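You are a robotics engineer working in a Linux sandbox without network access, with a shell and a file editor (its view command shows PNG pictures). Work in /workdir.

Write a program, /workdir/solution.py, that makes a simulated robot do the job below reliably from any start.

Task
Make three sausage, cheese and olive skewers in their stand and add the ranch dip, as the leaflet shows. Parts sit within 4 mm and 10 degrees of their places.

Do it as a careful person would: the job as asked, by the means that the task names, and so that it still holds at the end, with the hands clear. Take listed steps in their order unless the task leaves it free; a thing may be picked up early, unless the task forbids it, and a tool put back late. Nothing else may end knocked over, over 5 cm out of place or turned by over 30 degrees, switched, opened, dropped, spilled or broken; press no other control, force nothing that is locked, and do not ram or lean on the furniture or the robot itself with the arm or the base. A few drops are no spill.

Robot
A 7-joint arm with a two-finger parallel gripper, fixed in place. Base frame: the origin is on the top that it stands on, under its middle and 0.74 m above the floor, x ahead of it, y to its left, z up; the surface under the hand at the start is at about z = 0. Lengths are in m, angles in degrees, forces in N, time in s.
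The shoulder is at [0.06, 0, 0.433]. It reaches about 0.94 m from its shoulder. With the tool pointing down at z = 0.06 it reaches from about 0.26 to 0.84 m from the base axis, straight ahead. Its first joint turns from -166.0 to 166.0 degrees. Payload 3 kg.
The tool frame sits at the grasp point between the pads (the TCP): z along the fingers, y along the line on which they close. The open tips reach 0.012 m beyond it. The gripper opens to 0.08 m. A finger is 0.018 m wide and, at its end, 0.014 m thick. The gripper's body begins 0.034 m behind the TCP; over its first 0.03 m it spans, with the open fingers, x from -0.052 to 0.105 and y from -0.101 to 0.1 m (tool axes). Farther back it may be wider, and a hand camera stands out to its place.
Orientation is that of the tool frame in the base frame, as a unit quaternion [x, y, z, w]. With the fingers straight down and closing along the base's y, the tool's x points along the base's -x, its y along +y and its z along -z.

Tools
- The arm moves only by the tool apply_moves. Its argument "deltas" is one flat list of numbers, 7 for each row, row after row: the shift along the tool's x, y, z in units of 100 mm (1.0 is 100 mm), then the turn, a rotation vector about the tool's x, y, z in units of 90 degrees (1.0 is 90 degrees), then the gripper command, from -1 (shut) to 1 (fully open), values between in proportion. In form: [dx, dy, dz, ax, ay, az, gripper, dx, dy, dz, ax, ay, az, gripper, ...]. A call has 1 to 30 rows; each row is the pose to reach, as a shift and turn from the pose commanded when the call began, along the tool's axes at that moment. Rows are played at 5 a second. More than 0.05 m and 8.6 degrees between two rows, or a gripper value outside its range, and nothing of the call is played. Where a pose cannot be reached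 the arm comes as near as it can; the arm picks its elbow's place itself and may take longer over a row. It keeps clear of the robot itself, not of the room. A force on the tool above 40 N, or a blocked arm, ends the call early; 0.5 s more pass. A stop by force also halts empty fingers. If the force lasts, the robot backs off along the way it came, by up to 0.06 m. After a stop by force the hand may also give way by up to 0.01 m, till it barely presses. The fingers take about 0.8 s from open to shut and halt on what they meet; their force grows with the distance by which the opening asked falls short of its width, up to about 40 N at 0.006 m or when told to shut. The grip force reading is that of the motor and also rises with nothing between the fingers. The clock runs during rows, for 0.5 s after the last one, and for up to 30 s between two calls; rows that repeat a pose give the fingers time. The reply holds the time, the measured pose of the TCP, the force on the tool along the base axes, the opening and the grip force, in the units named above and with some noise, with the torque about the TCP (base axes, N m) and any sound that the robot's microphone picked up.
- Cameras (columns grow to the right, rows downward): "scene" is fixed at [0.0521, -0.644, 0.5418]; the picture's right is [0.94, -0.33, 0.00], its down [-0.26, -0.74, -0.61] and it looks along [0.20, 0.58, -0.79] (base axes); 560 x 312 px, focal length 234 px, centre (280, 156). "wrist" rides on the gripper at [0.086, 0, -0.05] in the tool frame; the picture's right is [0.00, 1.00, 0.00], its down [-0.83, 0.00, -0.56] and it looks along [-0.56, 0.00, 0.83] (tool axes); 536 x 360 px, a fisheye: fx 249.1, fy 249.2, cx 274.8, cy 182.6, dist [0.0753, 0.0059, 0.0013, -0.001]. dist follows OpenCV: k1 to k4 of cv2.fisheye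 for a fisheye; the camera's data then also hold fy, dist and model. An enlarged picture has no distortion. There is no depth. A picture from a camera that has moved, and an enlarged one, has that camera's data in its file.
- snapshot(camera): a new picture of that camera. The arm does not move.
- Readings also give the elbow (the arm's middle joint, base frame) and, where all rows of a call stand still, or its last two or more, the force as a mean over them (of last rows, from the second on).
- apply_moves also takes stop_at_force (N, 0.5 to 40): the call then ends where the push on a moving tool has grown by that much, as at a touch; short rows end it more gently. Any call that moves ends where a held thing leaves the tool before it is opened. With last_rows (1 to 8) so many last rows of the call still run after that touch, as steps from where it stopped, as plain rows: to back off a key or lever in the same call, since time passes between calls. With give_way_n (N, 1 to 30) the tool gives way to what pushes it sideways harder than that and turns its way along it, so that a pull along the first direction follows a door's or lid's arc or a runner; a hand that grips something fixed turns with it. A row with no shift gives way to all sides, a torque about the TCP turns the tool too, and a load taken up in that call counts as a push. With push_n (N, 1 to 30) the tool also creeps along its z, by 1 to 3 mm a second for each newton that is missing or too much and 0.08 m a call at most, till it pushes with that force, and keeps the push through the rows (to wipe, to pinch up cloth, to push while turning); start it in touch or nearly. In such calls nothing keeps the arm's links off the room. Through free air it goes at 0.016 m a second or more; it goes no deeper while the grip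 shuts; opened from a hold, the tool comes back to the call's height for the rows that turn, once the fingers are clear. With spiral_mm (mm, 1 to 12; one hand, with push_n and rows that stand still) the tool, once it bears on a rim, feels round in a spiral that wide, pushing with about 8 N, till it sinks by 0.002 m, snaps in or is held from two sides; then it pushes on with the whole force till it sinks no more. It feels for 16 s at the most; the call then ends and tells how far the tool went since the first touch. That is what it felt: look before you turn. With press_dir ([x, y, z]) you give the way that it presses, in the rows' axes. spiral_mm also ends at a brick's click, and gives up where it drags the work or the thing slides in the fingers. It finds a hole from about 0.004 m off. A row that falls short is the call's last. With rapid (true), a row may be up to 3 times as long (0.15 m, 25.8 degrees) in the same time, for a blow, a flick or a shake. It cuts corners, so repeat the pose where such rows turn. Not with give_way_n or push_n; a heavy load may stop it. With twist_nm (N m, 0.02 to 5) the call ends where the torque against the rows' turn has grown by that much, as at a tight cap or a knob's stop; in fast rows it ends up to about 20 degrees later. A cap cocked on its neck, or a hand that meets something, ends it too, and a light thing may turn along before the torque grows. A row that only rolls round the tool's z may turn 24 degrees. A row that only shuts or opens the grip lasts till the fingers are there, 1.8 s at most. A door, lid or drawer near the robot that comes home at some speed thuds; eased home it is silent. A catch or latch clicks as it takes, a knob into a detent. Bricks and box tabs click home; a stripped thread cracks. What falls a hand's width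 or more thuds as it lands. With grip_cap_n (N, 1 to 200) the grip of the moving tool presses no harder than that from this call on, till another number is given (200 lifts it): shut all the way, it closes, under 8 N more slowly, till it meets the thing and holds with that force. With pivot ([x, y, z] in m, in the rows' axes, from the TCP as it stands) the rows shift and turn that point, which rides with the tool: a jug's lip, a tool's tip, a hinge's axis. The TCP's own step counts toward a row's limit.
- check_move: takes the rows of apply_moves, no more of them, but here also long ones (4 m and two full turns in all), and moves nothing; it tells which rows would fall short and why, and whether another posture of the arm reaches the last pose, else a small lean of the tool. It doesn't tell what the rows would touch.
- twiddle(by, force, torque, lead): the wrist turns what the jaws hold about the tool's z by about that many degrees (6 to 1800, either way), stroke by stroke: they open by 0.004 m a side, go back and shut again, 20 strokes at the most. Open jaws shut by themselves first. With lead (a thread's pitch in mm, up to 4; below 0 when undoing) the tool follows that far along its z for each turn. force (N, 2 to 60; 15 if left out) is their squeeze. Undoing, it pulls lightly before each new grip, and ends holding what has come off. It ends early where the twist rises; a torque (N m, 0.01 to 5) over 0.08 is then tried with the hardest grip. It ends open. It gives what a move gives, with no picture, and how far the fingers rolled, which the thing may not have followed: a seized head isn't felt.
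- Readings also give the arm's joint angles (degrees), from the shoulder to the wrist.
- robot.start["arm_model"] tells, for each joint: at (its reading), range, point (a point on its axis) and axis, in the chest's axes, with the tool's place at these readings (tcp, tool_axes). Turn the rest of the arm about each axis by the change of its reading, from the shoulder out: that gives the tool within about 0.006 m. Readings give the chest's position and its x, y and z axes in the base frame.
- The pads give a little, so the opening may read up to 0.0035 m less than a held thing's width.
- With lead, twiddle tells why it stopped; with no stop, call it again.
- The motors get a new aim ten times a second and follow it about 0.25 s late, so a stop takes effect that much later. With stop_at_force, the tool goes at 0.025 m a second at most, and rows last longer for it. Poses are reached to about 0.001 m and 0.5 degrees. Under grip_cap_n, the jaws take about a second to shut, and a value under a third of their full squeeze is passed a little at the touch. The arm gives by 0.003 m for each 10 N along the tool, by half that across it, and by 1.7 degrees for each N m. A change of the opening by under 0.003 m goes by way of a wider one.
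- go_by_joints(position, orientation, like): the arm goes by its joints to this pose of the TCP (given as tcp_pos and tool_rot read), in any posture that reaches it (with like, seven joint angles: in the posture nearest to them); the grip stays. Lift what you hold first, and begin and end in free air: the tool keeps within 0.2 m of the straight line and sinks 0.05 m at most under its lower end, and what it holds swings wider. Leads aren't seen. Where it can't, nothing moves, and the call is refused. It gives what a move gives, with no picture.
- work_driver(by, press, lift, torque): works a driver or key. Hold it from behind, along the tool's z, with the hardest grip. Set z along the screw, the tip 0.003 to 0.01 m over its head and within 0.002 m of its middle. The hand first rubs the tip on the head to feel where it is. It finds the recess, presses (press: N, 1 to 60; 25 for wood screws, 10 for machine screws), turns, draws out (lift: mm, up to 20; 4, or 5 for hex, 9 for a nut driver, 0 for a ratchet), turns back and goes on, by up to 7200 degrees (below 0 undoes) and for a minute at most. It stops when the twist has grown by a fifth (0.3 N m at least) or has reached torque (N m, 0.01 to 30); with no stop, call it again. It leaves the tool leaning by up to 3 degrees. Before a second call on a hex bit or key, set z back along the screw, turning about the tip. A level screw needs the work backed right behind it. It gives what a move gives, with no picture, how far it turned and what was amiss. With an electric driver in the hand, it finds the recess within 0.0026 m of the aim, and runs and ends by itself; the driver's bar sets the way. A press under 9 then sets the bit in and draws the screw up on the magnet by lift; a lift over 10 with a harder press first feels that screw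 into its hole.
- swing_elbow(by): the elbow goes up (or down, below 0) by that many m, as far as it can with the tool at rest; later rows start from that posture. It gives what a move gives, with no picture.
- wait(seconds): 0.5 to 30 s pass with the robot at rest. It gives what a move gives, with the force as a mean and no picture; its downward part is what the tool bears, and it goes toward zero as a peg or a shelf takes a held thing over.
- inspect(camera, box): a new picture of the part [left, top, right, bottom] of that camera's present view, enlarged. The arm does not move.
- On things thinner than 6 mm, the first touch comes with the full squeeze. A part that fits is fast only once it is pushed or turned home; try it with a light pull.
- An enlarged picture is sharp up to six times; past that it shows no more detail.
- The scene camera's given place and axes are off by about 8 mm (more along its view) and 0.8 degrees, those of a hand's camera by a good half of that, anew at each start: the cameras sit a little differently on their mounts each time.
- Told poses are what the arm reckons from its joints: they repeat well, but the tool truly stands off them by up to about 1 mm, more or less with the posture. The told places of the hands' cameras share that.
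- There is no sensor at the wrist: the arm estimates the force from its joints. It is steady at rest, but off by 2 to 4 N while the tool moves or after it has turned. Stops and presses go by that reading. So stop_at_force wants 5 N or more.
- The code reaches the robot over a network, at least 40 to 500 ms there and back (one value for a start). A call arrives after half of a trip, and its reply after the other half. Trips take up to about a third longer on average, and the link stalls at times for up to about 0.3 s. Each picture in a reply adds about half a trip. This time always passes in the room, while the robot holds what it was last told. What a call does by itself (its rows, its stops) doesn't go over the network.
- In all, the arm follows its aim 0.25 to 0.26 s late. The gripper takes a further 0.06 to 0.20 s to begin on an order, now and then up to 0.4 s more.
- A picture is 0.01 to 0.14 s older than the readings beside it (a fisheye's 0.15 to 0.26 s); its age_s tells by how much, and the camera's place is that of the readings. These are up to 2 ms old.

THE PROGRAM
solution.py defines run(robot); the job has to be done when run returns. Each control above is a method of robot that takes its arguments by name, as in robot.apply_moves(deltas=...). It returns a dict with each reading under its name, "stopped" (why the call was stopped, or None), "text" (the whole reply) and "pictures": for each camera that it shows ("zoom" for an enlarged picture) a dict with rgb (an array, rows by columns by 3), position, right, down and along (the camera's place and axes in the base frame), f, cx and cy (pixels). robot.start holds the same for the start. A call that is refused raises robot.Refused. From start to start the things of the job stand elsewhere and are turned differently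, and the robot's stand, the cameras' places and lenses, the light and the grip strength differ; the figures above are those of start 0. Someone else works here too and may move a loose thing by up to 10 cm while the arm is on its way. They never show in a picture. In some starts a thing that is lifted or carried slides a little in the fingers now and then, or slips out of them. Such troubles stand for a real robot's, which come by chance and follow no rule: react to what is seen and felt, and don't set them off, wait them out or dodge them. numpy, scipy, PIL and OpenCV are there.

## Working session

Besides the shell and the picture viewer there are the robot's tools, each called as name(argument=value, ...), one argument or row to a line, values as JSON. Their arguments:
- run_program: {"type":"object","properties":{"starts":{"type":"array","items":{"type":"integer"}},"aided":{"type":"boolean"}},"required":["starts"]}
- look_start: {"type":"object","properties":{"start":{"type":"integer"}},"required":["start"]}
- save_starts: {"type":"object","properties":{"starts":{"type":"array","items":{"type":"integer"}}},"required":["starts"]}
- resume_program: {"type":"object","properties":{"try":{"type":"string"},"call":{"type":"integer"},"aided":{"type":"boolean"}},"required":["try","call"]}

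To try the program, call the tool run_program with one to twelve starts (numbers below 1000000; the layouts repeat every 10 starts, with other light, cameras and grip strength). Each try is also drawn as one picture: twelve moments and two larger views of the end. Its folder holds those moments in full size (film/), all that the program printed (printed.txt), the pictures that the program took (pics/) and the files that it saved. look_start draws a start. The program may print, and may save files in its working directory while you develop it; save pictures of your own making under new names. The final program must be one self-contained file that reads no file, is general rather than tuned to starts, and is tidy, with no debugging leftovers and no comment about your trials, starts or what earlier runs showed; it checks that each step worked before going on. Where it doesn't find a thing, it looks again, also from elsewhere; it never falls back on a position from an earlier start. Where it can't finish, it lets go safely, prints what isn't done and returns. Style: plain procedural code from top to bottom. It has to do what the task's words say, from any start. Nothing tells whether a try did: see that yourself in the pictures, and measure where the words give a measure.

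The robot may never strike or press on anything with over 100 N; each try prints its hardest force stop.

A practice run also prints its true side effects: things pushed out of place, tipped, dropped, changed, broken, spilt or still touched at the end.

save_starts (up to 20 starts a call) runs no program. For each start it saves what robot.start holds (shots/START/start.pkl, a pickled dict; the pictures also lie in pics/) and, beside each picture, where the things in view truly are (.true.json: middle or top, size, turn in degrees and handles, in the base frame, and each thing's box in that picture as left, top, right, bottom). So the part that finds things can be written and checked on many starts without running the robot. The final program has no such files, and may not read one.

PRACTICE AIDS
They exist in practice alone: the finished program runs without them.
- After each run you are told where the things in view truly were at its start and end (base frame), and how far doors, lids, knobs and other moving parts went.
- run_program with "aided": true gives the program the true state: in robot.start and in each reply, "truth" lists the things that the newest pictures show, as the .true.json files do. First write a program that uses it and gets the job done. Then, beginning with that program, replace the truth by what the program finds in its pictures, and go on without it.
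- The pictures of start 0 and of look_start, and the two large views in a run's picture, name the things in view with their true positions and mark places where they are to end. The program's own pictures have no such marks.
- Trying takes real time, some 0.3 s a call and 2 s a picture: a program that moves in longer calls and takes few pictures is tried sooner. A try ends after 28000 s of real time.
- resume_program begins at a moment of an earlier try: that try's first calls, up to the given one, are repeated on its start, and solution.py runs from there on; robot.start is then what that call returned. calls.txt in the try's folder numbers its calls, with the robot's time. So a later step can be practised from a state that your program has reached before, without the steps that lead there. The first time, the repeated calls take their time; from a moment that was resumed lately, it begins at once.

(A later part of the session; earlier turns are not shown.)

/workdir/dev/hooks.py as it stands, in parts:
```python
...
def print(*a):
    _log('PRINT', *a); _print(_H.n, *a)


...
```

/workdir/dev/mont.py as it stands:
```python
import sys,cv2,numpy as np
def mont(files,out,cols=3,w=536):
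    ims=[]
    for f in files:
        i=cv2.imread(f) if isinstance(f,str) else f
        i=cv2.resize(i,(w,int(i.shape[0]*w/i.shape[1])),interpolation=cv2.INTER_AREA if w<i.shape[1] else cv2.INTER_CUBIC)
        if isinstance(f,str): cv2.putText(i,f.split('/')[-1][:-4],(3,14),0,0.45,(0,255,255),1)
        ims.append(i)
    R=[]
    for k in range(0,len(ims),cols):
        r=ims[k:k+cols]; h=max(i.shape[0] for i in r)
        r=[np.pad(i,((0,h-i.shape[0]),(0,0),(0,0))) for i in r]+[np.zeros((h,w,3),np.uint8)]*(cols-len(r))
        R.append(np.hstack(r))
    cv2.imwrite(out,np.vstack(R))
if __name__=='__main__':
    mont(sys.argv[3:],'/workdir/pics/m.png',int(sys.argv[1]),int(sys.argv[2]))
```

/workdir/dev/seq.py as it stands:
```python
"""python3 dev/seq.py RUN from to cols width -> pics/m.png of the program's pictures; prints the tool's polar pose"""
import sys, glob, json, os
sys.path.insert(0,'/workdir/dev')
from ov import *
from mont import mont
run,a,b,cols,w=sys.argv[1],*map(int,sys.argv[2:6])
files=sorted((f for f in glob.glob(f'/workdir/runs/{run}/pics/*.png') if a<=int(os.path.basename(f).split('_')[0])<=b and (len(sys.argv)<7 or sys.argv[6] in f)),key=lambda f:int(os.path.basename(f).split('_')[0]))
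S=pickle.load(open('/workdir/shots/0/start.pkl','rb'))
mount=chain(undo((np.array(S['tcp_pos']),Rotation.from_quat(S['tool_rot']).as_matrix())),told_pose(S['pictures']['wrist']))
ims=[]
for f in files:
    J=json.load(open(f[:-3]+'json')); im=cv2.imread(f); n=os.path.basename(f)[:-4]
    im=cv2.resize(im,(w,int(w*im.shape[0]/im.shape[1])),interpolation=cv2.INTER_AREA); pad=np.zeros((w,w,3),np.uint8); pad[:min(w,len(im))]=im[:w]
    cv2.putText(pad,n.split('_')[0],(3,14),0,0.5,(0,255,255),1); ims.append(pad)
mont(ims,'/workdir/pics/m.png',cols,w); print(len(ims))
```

View /workdir/runs/034_start116/film.png

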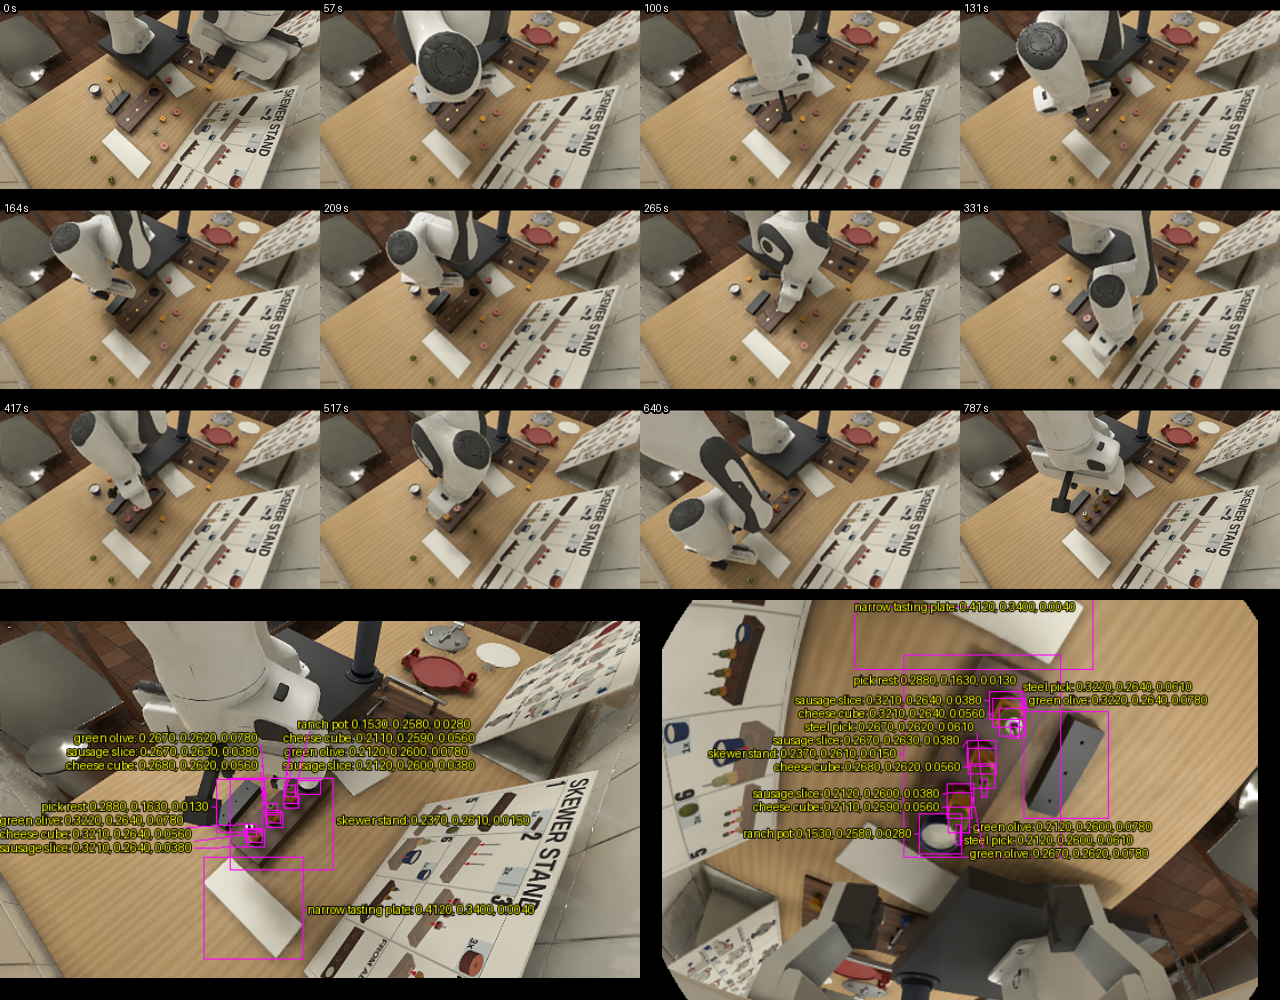

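run_program(
  starts=[110,111,112,113,114,115],
)

```text
start 110: the program ran to its end; ended at 808 s after 430 calls; force stops 0; side effects: none; picture: runs/035_start110/film.png
truly, at the start (base frame, m): skewer stand middle [0.335, -0.388, 0.015], turned -177.0 degrees; sausage slice middle [0.065, -0.387, 0.008], turned 5.0 degrees; cheese cube middle [0.41, -0.269, 0.01], turned -85.0 degrees; green olive middle [0.335, -0.586, 0.012], turned 163.0 degrees; steel pick middle [0.155, -0.249, 0.058], turned -82.0 degrees; sausage slice middle [0.373, -0.107, 0.015], turned 78.0 degrees; cheese cube middle [0.106, -0.452, 0.01], turned 40.0 degrees; green olive middle [0.135, -0.175, 0.012], turned -4.0 degrees; steel pick middle [0.16, -0.289, 0.058], turned -82.0 degrees; sausage slice middle [0.436, -0.144, 0.008], turned -41.0 degrees; cheese cube middle [0.281, -0.194, 0.01], turned -26.0 degrees; green olive middle [0.286, -0.277, 0.012], turned 100.0 degrees; steel pick middle [0.166, -0.328, 0.058], turned -82.0 degrees; ranch pot middle [0.18, -0.564, 0.02], turned 29.0 degrees; pick rest middle [0.162, -0.289, 0.013], turned -82.0 degrees; narrow tasting plate middle [0.34, -0.512, 0.004], turned -90.0 degrees
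truly, at the end (base frame, m): skewer stand middle [0.336, -0.388, 0.015], turned -177.0 degrees; sausage slice middle [0.421, -0.384, 0.038], turned 7.0 degrees; cheese cube middle [0.42, -0.385, 0.056], turned -85.0 degrees; green olive middle [0.366, -0.387, 0.078], turned -109.0 degrees; sausage slice middle [0.311, -0.389, 0.038], turned -39.0 degrees; cheese cube middle [0.312, -0.389, 0.056], turned 2.0 degrees; green olive middle [0.311, -0.39, 0.078], turned -121.0 degrees; steel pick middle [0.365, -0.387, 0.061], turned 2.0 degrees; sausage slice middle [0.366, -0.387, 0.038], turned -84.0 degrees; cheese cube middle [0.365, -0.386, 0.056], turned 94.0 degrees; green olive middle [0.421, -0.384, 0.078], turned 130.0 degrees; steel pick middle [0.421, -0.385, 0.061], turned -13.0 degrees; ranch pot middle [0.253, -0.392, 0.028], turned 46.0 degrees; narrow tasting plate middle [0.34, -0.512, 0.004], turned -90.0 degrees; pick rest middle [0.163, -0.288, 0.013], turned -82.0 degrees; skewer leaflet middle [0.576, -0.305, 0.133], turned -92.0 degrees
The three skewers and the dip are in the stand.

start 111: the program ran to its end; ended at 780 s after 436 calls; force stops 0; side effects: none; picture: runs/035_start111/film.png
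truly, at the start (base frame, m): skewer stand middle [0.456, 0.004, 0.015], turned -45.0 degrees; sausage slice middle [0.221, 0.049, 0.015], turned -38.0 degrees; cheese cube middle [0.368, -0.004, 0.01], turned -29.0 degrees; green olive middle [0.492, -0.262, 0.012], turned -114.0 degrees; steel pick middle [0.282, -0.09, 0.058], turned -57.0 degrees; sausage slice middle [0.472, 0.131, 0.008], turned -59.0 degrees; cheese cube middle [0.381, 0.231, 0.01], turned 73.0 degrees; green olive middle [0.386, -0.091, 0.012], turned -8.0 degrees; steel pick middle [0.304, -0.123, 0.058], turned -57.0 degrees; sausage slice middle [0.423, 0.174, 0.008], turned 90.0 degrees; cheese cube middle [0.582, 0.053, 0.01], turned 145.0 degrees; green olive middle [0.594, -0.015, 0.012], turned 21.0 degrees; steel pick middle [0.326, -0.157, 0.058], turned -57.0 degrees; ranch pot middle [0.432, -0.212, 0.02], turned -149.0 degrees; skewer leaflet middle [0.639, 0.186, 0.133], turned -45.0 degrees; long tasting plate middle [0.268, 0.115, 0.004], turned -51.0 degrees
truly, at the end (base frame, m): skewer stand middle [0.456, 0.004, 0.015], turned -45.0 degrees; sausage slice middle [0.474, -0.014, 0.038], turned -24.0 degrees; cheese cube middle [0.434, 0.025, 0.056], turned -135.0 degrees; green olive middle [0.474, -0.014, 0.078], turned -83.0 degrees; steel pick middle [0.474, -0.013, 0.061], turned -47.0 degrees; sausage slice middle [0.396, 0.063, 0.038], turned 16.0 degrees; cheese cube middle [0.473, -0.013, 0.056], turned -137.0 degrees; green olive middle [0.436, 0.025, 0.078], turned -129.0 degrees; sausage slice middle [0.435, 0.025, 0.038], turned 44.0 degrees; cheese cube middle [0.395, 0.063, 0.056], turned 133.0 degrees; green olive middle [0.394, 0.065, 0.078],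 turned 81.0 degrees; ranch pot middle [0.515, -0.055, 0.028], turned -150.0 degrees; pick rest middle [0.305, -0.123, 0.013], turned -57.0 degrees; long tasting plate middle [0.268, 0.115, 0.004], turned -51.0 degrees; skewer leaflet middle [0.639, 0.186, 0.133], turned -45.0 degrees; narrow tasting plate middle [0.602, -0.122, 0.004], turned -45.0 degrees
The three skewers and the dip are in the stand.

start 112: the program ran to its end; ended at 846 s after 466 calls; force stops 0; side effects: none; picture: runs/035_start112/film.png
truly, at the start (base frame, m): skewer stand middle [0.387, -0.317, 0.015], turned -90.0 degrees; sausage slice middle [0.14, -0.171, 0.008], turned 16.0 degrees; cheese cube middle [0.295, -0.351, 0.01], turned -64.0 degrees; green olive middle [0.128, -0.312, 0.012], turned 88.0 degrees; steel pick middle [0.195, -0.274, 0.058], turned -97.0 degrees; sausage slice middle [0.251, -0.111, 0.015], turned -129.0 degrees; cheese cube middle [0.256, -0.434, 0.01], turned 72.0 degrees; green olive middle [0.434, -0.48, 0.019], turned -174.0 degrees; steel pick middle [0.19, -0.313, 0.058], turned -97.0 degrees; sausage slice middle [0.293, -0.279, 0.008], turned -5.0 degrees; cheese cube middle [0.267, -0.163, 0.017], turned -176.0 degrees; green olive middle [0.393, -0.459, 0.01], turned 3.0 degrees; ranch pot middle [0.273, -0.601, 0.02], turned -125.0 degrees; skewer leaflet middle [0.57, -0.297, 0.133], turned -92.0 degrees; long tasting plate middle [0.335, -0.106, 0.004], turned -79.0 degrees; brass thumb screw middle [0.395, 0.025, 0.024], turned 90.0 degrees
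truly, at the end (base frame, m): skewer stand middle [0.387, -0.317, 0.015], turned -90.0 degrees; sausage slice middle [0.387, -0.342, 0.038], turned -105.0 degrees; cheese cube middle [0.387, -0.233, 0.056], turned 180.0 degrees; green olive middle [0.388, -0.342, 0.078], turned -4.0 degrees; steel pick middle [0.387, -0.341, 0.061], turned -132.0 degrees; sausage slice middle [0.387, -0.287, 0.038], turned 172.0 degrees; cheese cube middle [0.386, -0.341, 0.056], turned 89.0 degrees; green olive middle [0.387, -0.285, 0.078], turned 95.0 degrees; sausage slice middle [0.387, -0.233, 0.038], turned -52.0 degrees; cheese cube middle [0.387, -0.287, 0.056], turned -2.0 degrees; green olive middle [0.388, -0.232, 0.078], turned 24.0 degrees; ranch pot middle [0.387, -0.4, 0.028], turned 129.0 degrees; skewer leaflet middle [0.57, -0.297, 0.133], turned -92.0 degrees; pick rest middle [0.193, -0.313, 0.013], turned -97.0 degrees; narrow tasting plate middle [0.34, -0.512, 0.004], turned -90.0 degrees; long tasting plate middle [0.335, -0.106, 0.004], turned -79.0 degrees
Trouble: the olive is not where it was.
The three skewers and the dip are in the stand.

start 113: the program ran to its end; ended at 917 s after 439 calls; force stops 0; side effects: none; picture: runs/035_start113/film.png
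truly, at the start (base frame, m): skewer stand middle [0.441, 0.045, 0.015], turned 50.0 degrees; sausage slice middle [0.241, 0.024, 0.015], turned -77.0 degrees; cheese cube middle [0.544, -0.059, 0.01], turned -79.0 degrees; green olive middle [0.482, -0.336, 0.012], turned -126.0 degrees; steel pick middle [0.291, -0.098, 0.058], turned -30.0 degrees; sausage slice middle [0.42, 0.185, 0.008], turned -148.0 degrees; cheese cube middle [0.566, -0.018, 0.01], turned -168.0 degrees; green olive middle [0.499, -0.014, 0.012], turned -146.0 degrees; steel pick middle [0.325, -0.118, 0.058], turned -30.0 degrees; sausage slice middle [0.376, 0.13, 0.015], turned 158.0 degrees; cheese cube middle [0.283, 0.089, 0.017], turned 100.0 degrees; green olive middle [0.507, -0.106, 0.012], turned 168.0 degrees; steel pick middle [0.36, -0.138, 0.058], turned -30.0 degrees; ranch pot middle [0.354, -0.254, 0.02], turned 26.0 degrees; pick rest middle [0.326, -0.117, 0.013], turned -30.0 degrees; narrow tasting plate middle [0.602, -0.122, 0.004], turned -45.0 degrees
truly, at the end (base frame, m): skewer stand middle [0.441, 0.045, 0.015], turned 50.0 degrees; sausage slice middle [0.422, 0.021, 0.038], turned -41.0 degrees; cheese cube middle [0.457, 0.063, 0.056], turned -39.0 degrees; green olive middle [0.457, 0.063, 0.078], turned -74.0 degrees; steel pick middle [0.457, 0.063, 0.061], turned -24.0 degrees; sausage slice middle [0.457, 0.063, 0.038], turned 172.0 degrees; cheese cube middle [0.387, -0.022, 0.056], turned 141.0 degrees; green olive middle [0.388, -0.022, 0.078], turned 174.0 degrees; steel pick middle [0.422, 0.02, 0.061], turned 83.0 degrees; sausage slice middle [0.387, -0.022, 0.038], turned 163.0 degrees; cheese cube middle [0.421, 0.021, 0.056], turned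 49.0 degrees; green olive middle [0.421, 0.019, 0.078], turned 115.0 degrees; steel pick middle [0.387, -0.022, 0.061], turned -4.0 degrees; ranch pot middle [0.494, 0.108, 0.028], turned 76.0 degrees; long tasting plate middle [0.289, 0.087, 0.004], turned -53.0 degrees; pick rest middle [0.326, -0.117, 0.013], turned -30.0 degrees
The three skewers and the dip are in the stand.

start 114: the program ran to its end; ended at 841 s after 432 calls; force stops 0; side effects: none; picture: runs/035_start114/film.png
truly, at the start (base frame, m): skewer stand middle [0.338, -0.334, 0.015], turned -97.0 degrees; sausage slice middle [0.097, -0.293, 0.008], turned 157.0 degrees; cheese cube middle [0.442, -0.09, 0.01], turned 36.0 degrees; green olive middle [0.203, -0.468, 0.012], turned 146.0 degrees; steel pick middle [0.164, -0.247, 0.058], turned -90.0 degrees; sausage slice middle [0.43, -0.23, 0.008], turned -98.0 degrees; cheese cube middle [0.442, -0.377, 0.01], turned 145.0 degrees; green olive middle [0.23, -0.281, 0.012], turned -120.0 degrees; steel pick middle [0.164, -0.287, 0.058], turned -90.0 degrees; sausage slice middle [0.261, -0.105, 0.015], turned 169.0 degrees; cheese cube middle [0.185, -0.174, 0.017], turned -155.0 degrees; green olive middle [0.391, -0.611, 0.012], turned -167.0 degrees; steel pick middle [0.164, -0.327, 0.058], turned -90.0 degrees; ranch pot middle [0.14, -0.557, 0.02], turned -168.0 degrees; pick rest middle [0.166, -0.287, 0.013], turned -90.0 degrees; narrow tasting plate middle [0.34, -0.512, 0.004], turned -90.0 degrees
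truly, at the end (base frame, m): skewer stand middle [0.338, -0.334, 0.015], turned -97.0 degrees; sausage slice middle [0.335, -0.359, 0.038], turned 105.0 degrees; cheese cube middle [0.334, -0.359, 0.056], turned 172.0 degrees; green olive middle [0.341, -0.306, 0.078], turned 96.0 degrees; steel pick middle [0.335, -0.359, 0.061], turned -81.0 degrees; sausage slice middle [0.348, -0.25, 0.038], turned -135.0 degrees; cheese cube middle [0.348, -0.251, 0.056], turned 174.0 degrees; green olive middle [0.349, -0.249, 0.078], turned -68.0 degrees; steel pick middle [0.341, -0.305, 0.061], turned -64.0 degrees; sausage slice middle [0.341, -0.304, 0.038], turned -91.0 degrees; cheese cube middle [0.341, -0.304, 0.056], turned 173.0 degrees; green olive middle [0.334, -0.36, 0.078], turned 80.0 degrees; steel pick middle [0.349, -0.25, 0.061], turned -7.0 degrees; ranch pot middle [0.327, -0.417, 0.028], turned -175.0 degrees; pick rest middle [0.164, -0.287, 0.013], turned -90.0 degrees; skewer leaflet middle [0.583, -0.306, 0.133], turned -90.0 degrees
The three skewers and the dip are in the stand.

start 115: the program ran to its end; ended at 776 s after 457 calls; force stops 0; side effects: none; picture: runs/035_start115/film.png
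truly, at the start (base frame, m): skewer stand middle [0.329, -0.29, 0.015], turned -87.0 degrees; sausage slice middle [0.348, -0.06, 0.015], turned 122.0 degrees; cheese cube middle [0.351, -0.131, 0.01], turned 158.0 degrees; green olive middle [0.432, -0.539, 0.012], turned -58.0 degrees; steel pick middle [0.195, -0.233, 0.058], turned -96.0 degrees; sausage slice middle [0.441, -0.195, 0.008], turned 36.0 degrees; cheese cube middle [0.232, -0.378, 0.01], turned 178.0 degrees; green olive middle [0.128, -0.184, 0.012], turned 83.0 degrees; steel pick middle [0.19, -0.273, 0.058], turned -96.0 degrees; sausage slice middle [0.465, -0.008, 0.008], turned 156.0 degrees; cheese cube middle [0.445, -0.12, 0.01], turned 157.0 degrees; green olive middle [0.085, -0.285, 0.012], turned 123.0 degrees; steel pick middle [0.186, -0.313, 0.058], turned -96.0 degrees; ranch pot middle [0.434, -0.38, 0.02], turned -118.0 degrees; pick rest middle [0.192, -0.273, 0.013], turned -96.0 degrees; narrow tasting plate middle [0.34, -0.462, 0.004], turned -90.0 degrees
truly, at the end (base frame, m): skewer stand middle [0.328, -0.29, 0.015], turned -87.0 degrees; sausage slice middle [0.327, -0.259, 0.038], turned 95.0 degrees; cheese cube middle [0.324, -0.204, 0.056], turned -92.0 degrees; green olive middle [0.33, -0.315, 0.078], turned -11.0 degrees; steel pick middle [0.33, -0.314, 0.061], turned -104.0 degrees; sausage slice middle [0.324, -0.204, 0.038], turned 99.0 degrees; cheese cube middle [0.33, -0.313, 0.056], turned -176.0 degrees; green olive middle [0.323, -0.204, 0.078], turned 55.0 degrees; steel pick middle [0.327, -0.258, 0.061], turned -69.0 degrees; sausage slice middle [0.329, -0.314, 0.038], turned -151.0 degrees; cheese cube middle [0.327, -0.258, 0.056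], turned 94.0 degrees; green olive middle [0.327, -0.258, 0.078], turned 23.0 degrees; steel pick middle [0.324, -0.204, 0.061], turned -16.0 degrees; ranch pot middle [0.333, -0.373, 0.028], turned -70.0 degrees; pick rest middle [0.193, -0.272, 0.013], turned -96.0 degrees; narrow tasting plate middle [0.34, -0.462, 0.004], turned -90.0 degrees
Trouble: the fingers missed the cheese.
The three skewers and the dip are in the stand.
```

```bash
cd /workdir && cmp solution.py dev/sol_034.py && echo same && ls runs/035_start115 runs/035_start115/film | head -40 && cat > dev/check_end.py <<'EOF'
import numpy as np
D = {
116: ((0.237,0.261,-178), [(0.212,0.26),(0.267,0.263),(0.321,0.264)], [(0.268,0.262,93),(0.321,0.264,-177),(0.211,0.259,93)], [(0.212,0.26),(0.322,0.264),(0.267,0.262)], (0.153,0.258)),
117: ((0.325,-0.27,-90), [(0.325,-0.24),(0.325,-0.295),(0.325,-0.185)], [(0.324,-0.184,-88),(0.325,-0.294,90),(0.324,-0.24,-91)], [(0.324,-0.295),(0.325,-0.184),(0.324,-0.24)], (0.325,-0.354)),
118: ((0.326,-0.32,-90), [(0.326,-0.235),(0.326,-0.346),(0.326,-0.29)], [(0.326,-0.291,2),(0.326,-0.236,-179),(0.326,-0.345,-89)], [(0.324,-0.345),(0.324,-0.29),(0.327,-0.237)], (0.325,-0.403)),
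119: ((-0.009,-0.389,118), [(0.004,-0.415),(0.031,-0.464),(-0.021,-0.366)], [(0.03,-0.465,116),(0.005,-0.414,-62),(-0.021,-0.367,29)], [(-0.022,-0.366),(0.031,-0.463),(0.005,-0.414)], (-0.049,-0.315)),
110: ((0.336,-0.388,-177), [(0.421,-0.384),(0.311,-0.389),(0.366,-0.387)], [(0.42,-0.385,-85),(0.312,-0.389,2),(0.365,-0.386,94)], [(0.366,-0.387),(0.311,-0.39),(0.421,-0.384)], (0.253,-0.392)),
111: ((0.456,0.004,-45), [(0.474,-0.014),(0.396,0.063),(0.435,0.025)], [(0.434,0.025,-135),(0.473,-0.013,-137),(0.395,0.063,133)], [(0.474,-0.014),(0.436,0.025),(0.394,0.065)], (0.515,-0.055)),
112: ((0.387,-0.317,-90), [(0.387,-0.342),(0.387,-0.287),(0.387,-0.233)], [(0.387,-0.233,180),(0.386,-0.341,89),(0.387,-0.287,-2)], [(0.388,-0.342),(0.387,-0.285),(0.388,-0.232)], (0.387,-0.4)),
113: ((0.441,0.045,50), [(0.422,0.021),(0.457,0.063),(0.387,-0.022)], [(0.457,0.063,-39),(0.387,-0.022,141),(0.421,0.021,49)], [(0.457,0.063),(0.388,-0.022),(0.421,0.019)], (0.494,0.108)),
114: ((0.338,-0.334,-97), [(0.335,-0.359),(0.348,-0.25),(0.341,-0.304)], [(0.334,-0.359,172),(0.348,-0.251,174),(0.341,-0.304,173)], [(0.341,-0.306),(0.349,-0.249),(0.334,-0.36)], (0.327,-0.417)),
115: ((0.328,-0.29,-87), [(0.327,-0.259),(0.324,-0.204),(0.329,-0.314)], [(0.324,-0.204,-92),(0.33,-0.313,-176),(0.327,-0.258,94)], [(0.33,-0.315),(0.323,-0.204),(0.327,-0.258)], (0.333,-0.373)),
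}
for s,(st,sa,ch,ol,pot) in sorted(D.items()):
    d=np.array([np.cos(np.radians(st[2])),np.sin(np.radians(st[2]))]); c=np.array(st[:2])
    so=[c+x*d for x in (-0.085,-0.03,0.025)]
    worst=0
    for g in (sa,ch,ol):
        idx=[int(np.argmin([np.linalg.norm(np.array(p[:2])-q) for q in so])) for p in g]
        assert sorted(idx)==[0,1,2]
        worst=max(worst,max(np.linalg.norm(np.array(p[:2])-so[i]) for p,i in zip(g,idx)))
    print(s,'food off %.1f mm'%(1e3*worst),'pot off %.1f mm'%(1e3*np.linalg.norm(np.array(pot)-c-0.083*d)),'cheese yaw',[int((p[2]-st[2]+45)%90-45) for p in ch])
EOF
python3 dev/check_end.py; for r in runs/034_* runs/035_*; do echo $r: $(cat $r/printed.txt | tr '\n' ' '); done; head -5 runs/035_start115/calls.txt | cut -c1-300
```

```text
same
runs/035_start115:
calls.txt
film
film.png
pics
printed.txt
solution.py

runs/035_start115/film:
00_0s.png
01_22s.png
02_79s.png
03_122s.png
04_154s.png
05_198s.png
06_260s.png
07_326s.png
08_405s.png
09_505s.png
10_659s.png
11_776s.png
110 food off 1.7 mm pot off 0.4 mm cheese yaw [2, -1, 1]
111 food off 2.1 mm pot off 0.4 mm cheese yaw [0, -2, -2]
112 food off 2.0 mm pot off 0.0 mm cheese yaw [0, -1, -2]
113 food off 3.1 mm pot off 0.7 mm cheese yaw [1, 1, -1]
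114 food off 1.9 mm pot off 1.1 mm cheese yaw [-1, 1, 0]
115 food off 2.1 mm pot off 0.7 mm cheese yaw [-5, 1, 1]
116 food off 1.5 mm pot off 1.1 mm cheese yaw [1, 1, 1]
117 food off 1.4 mm pot off 1.0 mm cheese yaw [2, 0, -1]
118 food off 2.2 mm pot off 1.0 mm cheese yaw [2, 1, 1]
119 food off 1.6 mm pot off 1.3 mm cheese yaw [-2, 0, 1]
runs/034_start116: Trouble: there is no room to put the pot in its place. The three skewers and the dip are in the stand.
runs/034_start117: Trouble: the cheese is not where it was. The three skewers and the dip are in the stand.
runs/034_start118: The three skewers and the dip are in the stand.
runs/034_start119: The three skewers and the dip are in the stand.
runs/035_start110: The three skewers and the dip are in the stand.
runs/035_start111: The three skewers and the dip are in the stand.
runs/035_start112: Trouble: the olive is not where it was. The three skewers and the dip are in the stand.
runs/035_start113: The three skewers and the dip are in the stand.
runs/035_start114: The three skewers and the dip are in the stand.
runs/035_start115: Trouble: the fingers missed the cheese. The three skewers and the dip are in the stand.
1 1.1 s wait
2 1.2 s snapshot
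3 1.5 s check_move
4 6.7 s apply_moves
5 6.9 s snapshot
```

View /workdir/runs/035_start115/film.png

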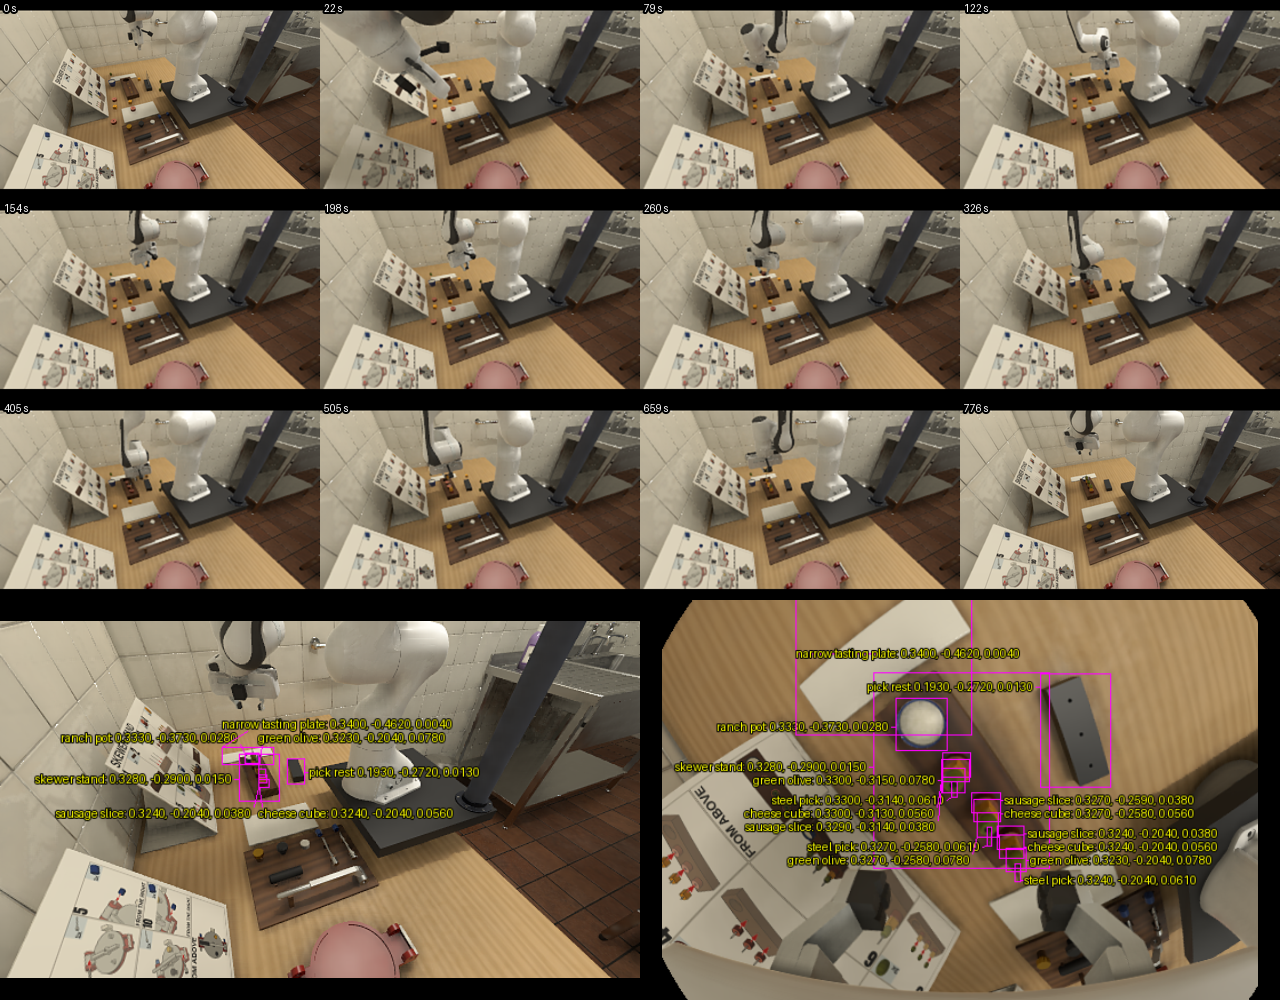

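```bash
cd /workdir && python3 dev/seq.py 035_start115 250 385 8 200 zoom && cp pics/m.png pics/miss115.png && python3 - <<'EOF'
import glob, os
from PIL import Image, ImageDraw
runs=sorted(glob.glob('runs/034_*')+glob.glob('runs/035_*'), key=lambda r:r[-3:])
W,H=400,300
sheet=Image.new('RGB',(W*4,H*3))
for i,r in enumerate(runs):
    pics=sorted(glob.glob(r+'/pics/*zoom*.png'))
    im=Image.open(r+'/film.png').crop((660,600,1260,1000)).resize((W,H*8//9))
    sheet.paste(im,(W*(i%4),H*(i//4)+20))
    ImageDraw.Draw(sheet).text((W*(i%4)+4,H*(i//4)+4),r[-8:],fill='white')
sheet.save('pics/ends.png')
EOF
ls pics/miss115.png pics/ends.png
```

```text
29
pics/ends.png
pics/miss115.png
```

View /workdir/pics/miss115.png

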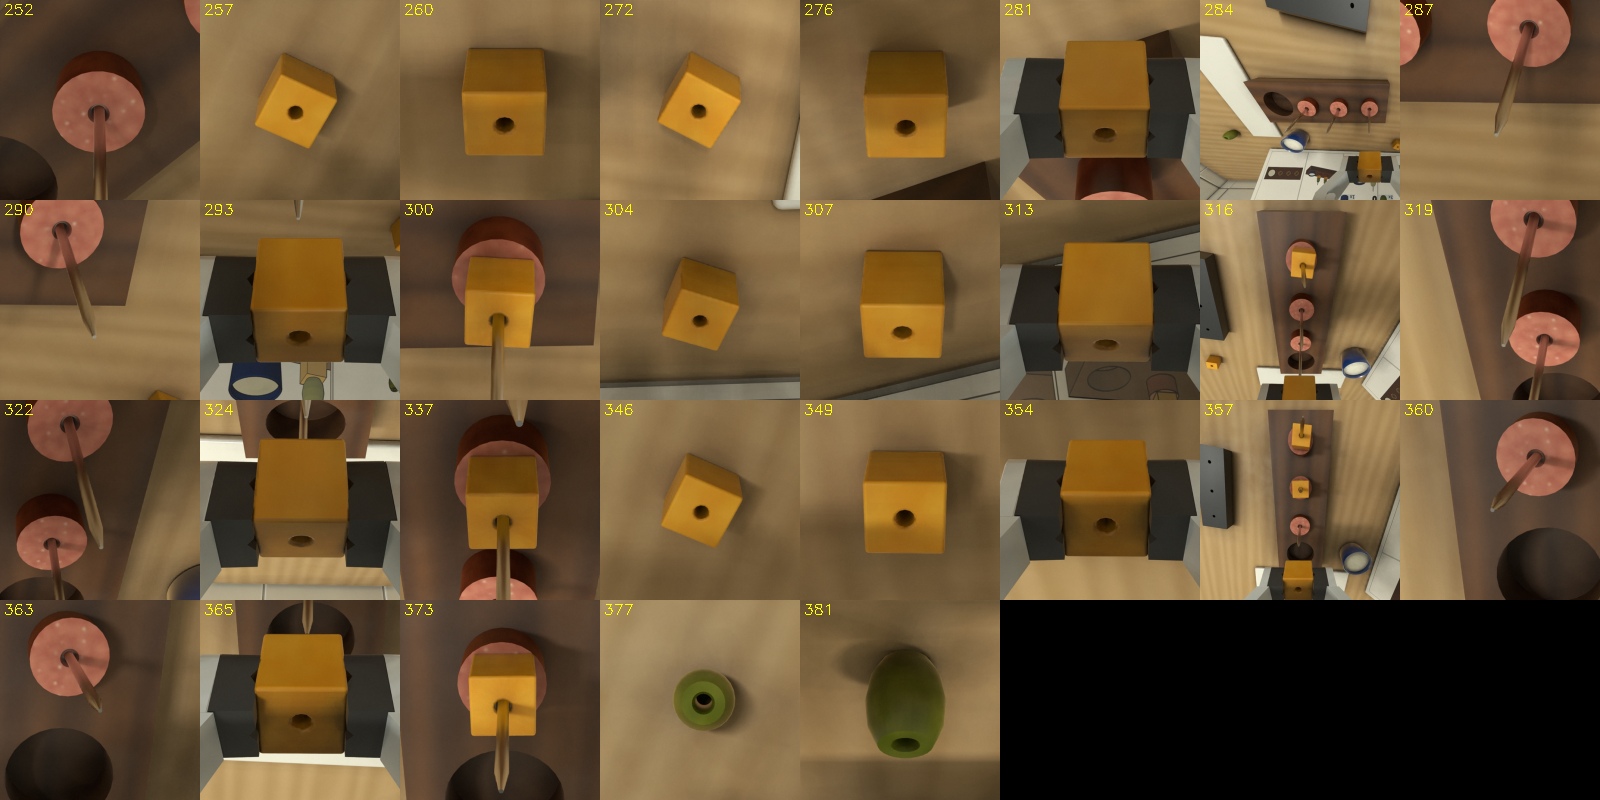

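View /workdir/pics/ends.png

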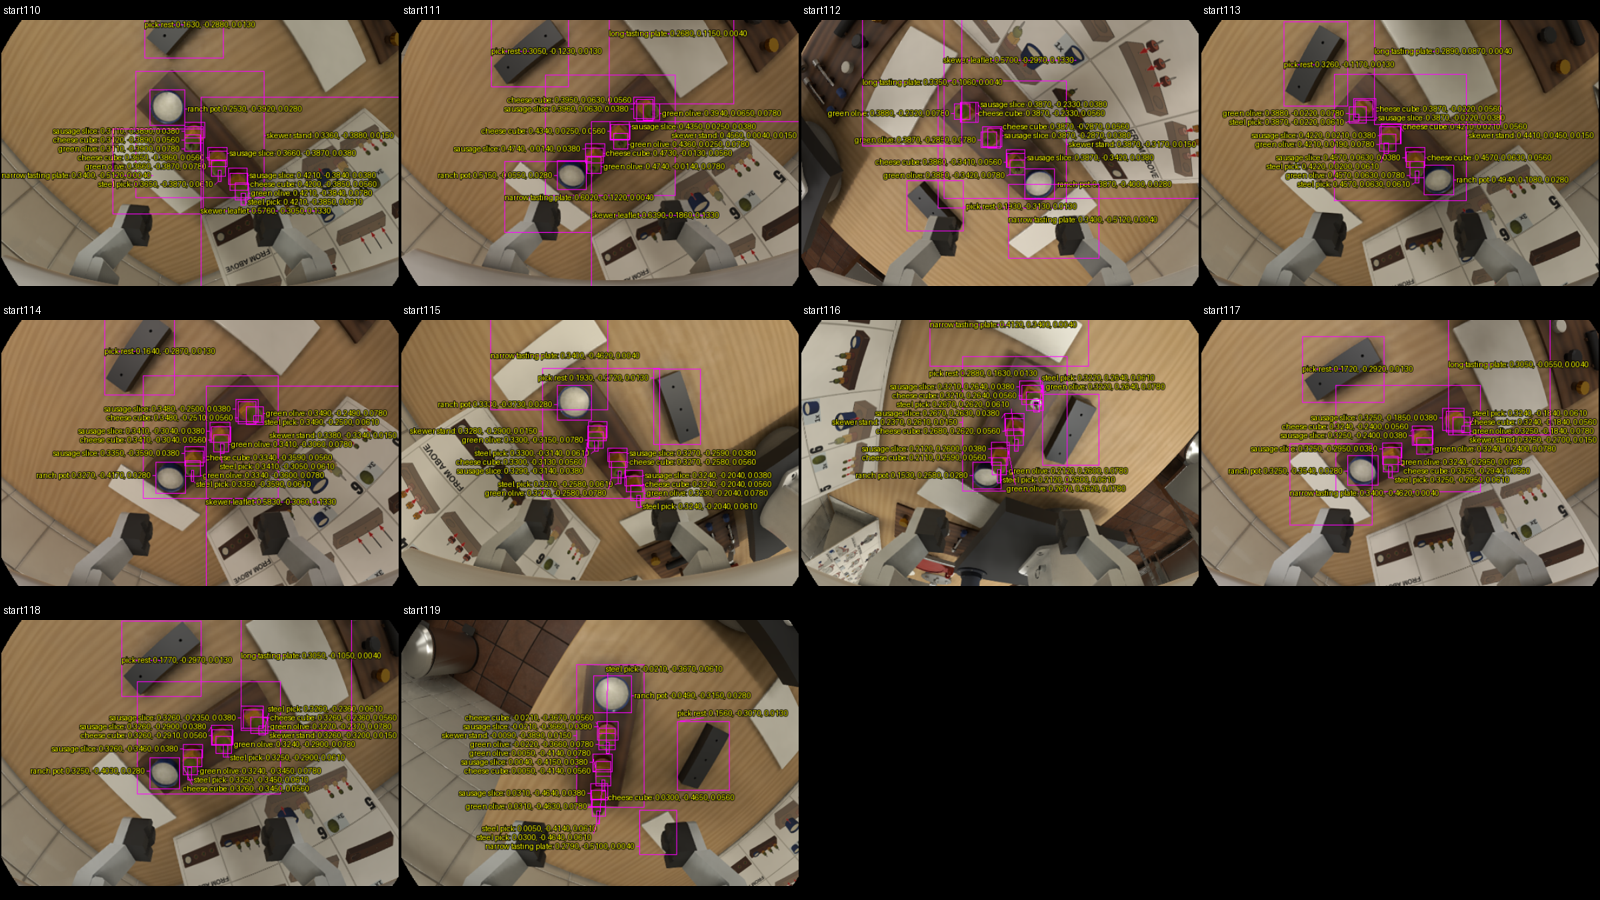

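```bash
cd /workdir && for r in runs/034_* runs/035_*; do cmp -s solution.py $r/solution.py && echo -n "ok " || echo -n "DIFF "; done; echo; python3 -m py_compile solution.py && echo compiles; grep -n "^import\|^from" solution.py; echo "--- file access / aids / trial talk:"; grep -n -i "truth\|pickle\|imread\|imwrite\|np\.load\|np\.save\|[^_a-z]open(\|debug\|todo\|trial\|start [0-9]\|layout" solution.py; echo "--- prints:"; grep -n "print(" solution.py; sed -n 1,25p solution.py
```

```text
ok ok ok ok ok ok ok ok ok ok 
compiles
11:from itertools import islice, product
12:from types import SimpleNamespace
14:import cv2
15:import numpy as np
16:from scipy import ndimage
17:from scipy.optimize import least_squares
18:from scipy.spatial.distance import cdist
19:from scipy.spatial.transform import Rotation
--- file access / aids / trial talk:
--- prints:
1901:            print(f"Trouble: {why}.")
1926:    print(f"Not in place: {', '.join(undone)}." if undone else "The three skewers and the dip are in the stand.")
"""Make three sausage, cheese and olive skewers in their stand and add the ranch dip.

The hand camera surveys the table and is calibrated on the stand. Then, in the leaflet's order,
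the picks go into the sockets, the sausage, cheese and olives go onto the picks and the pot goes
into the recess. Every thing is measured where it lies, again in the fingers and again in its place.
What is moved or slips out is looked for, set upright if need be and taken again, and a cheese cube
that has spun on its pick is brushed square.

Lengths are in metres and angles in degrees. A pose is a pair (position, 3 x 3 axes).
"""
from itertools import islice, product
from types import SimpleNamespace

import cv2
import numpy as np
from scipy import ndimage
from scipy.optimize import least_squares
from scipy.spatial.distance import cdist
from scipy.spatial.transform import Rotation

UP = np.array([0.0, 0.0, 1.0])

# The robot. Boxes are (low corner, high corner); the hand's boxes and the pinch are in the tool's frame.
SHOULDER = np.array([0.06, 0.0, 0.433])
ROBOT_BASE = [((-0.19, -0.14, 0.078), (0.152, 0.20, 0.10)), ((-0.10, -0.10, 0.0), (0.135, 0.10, 0.45))]
```

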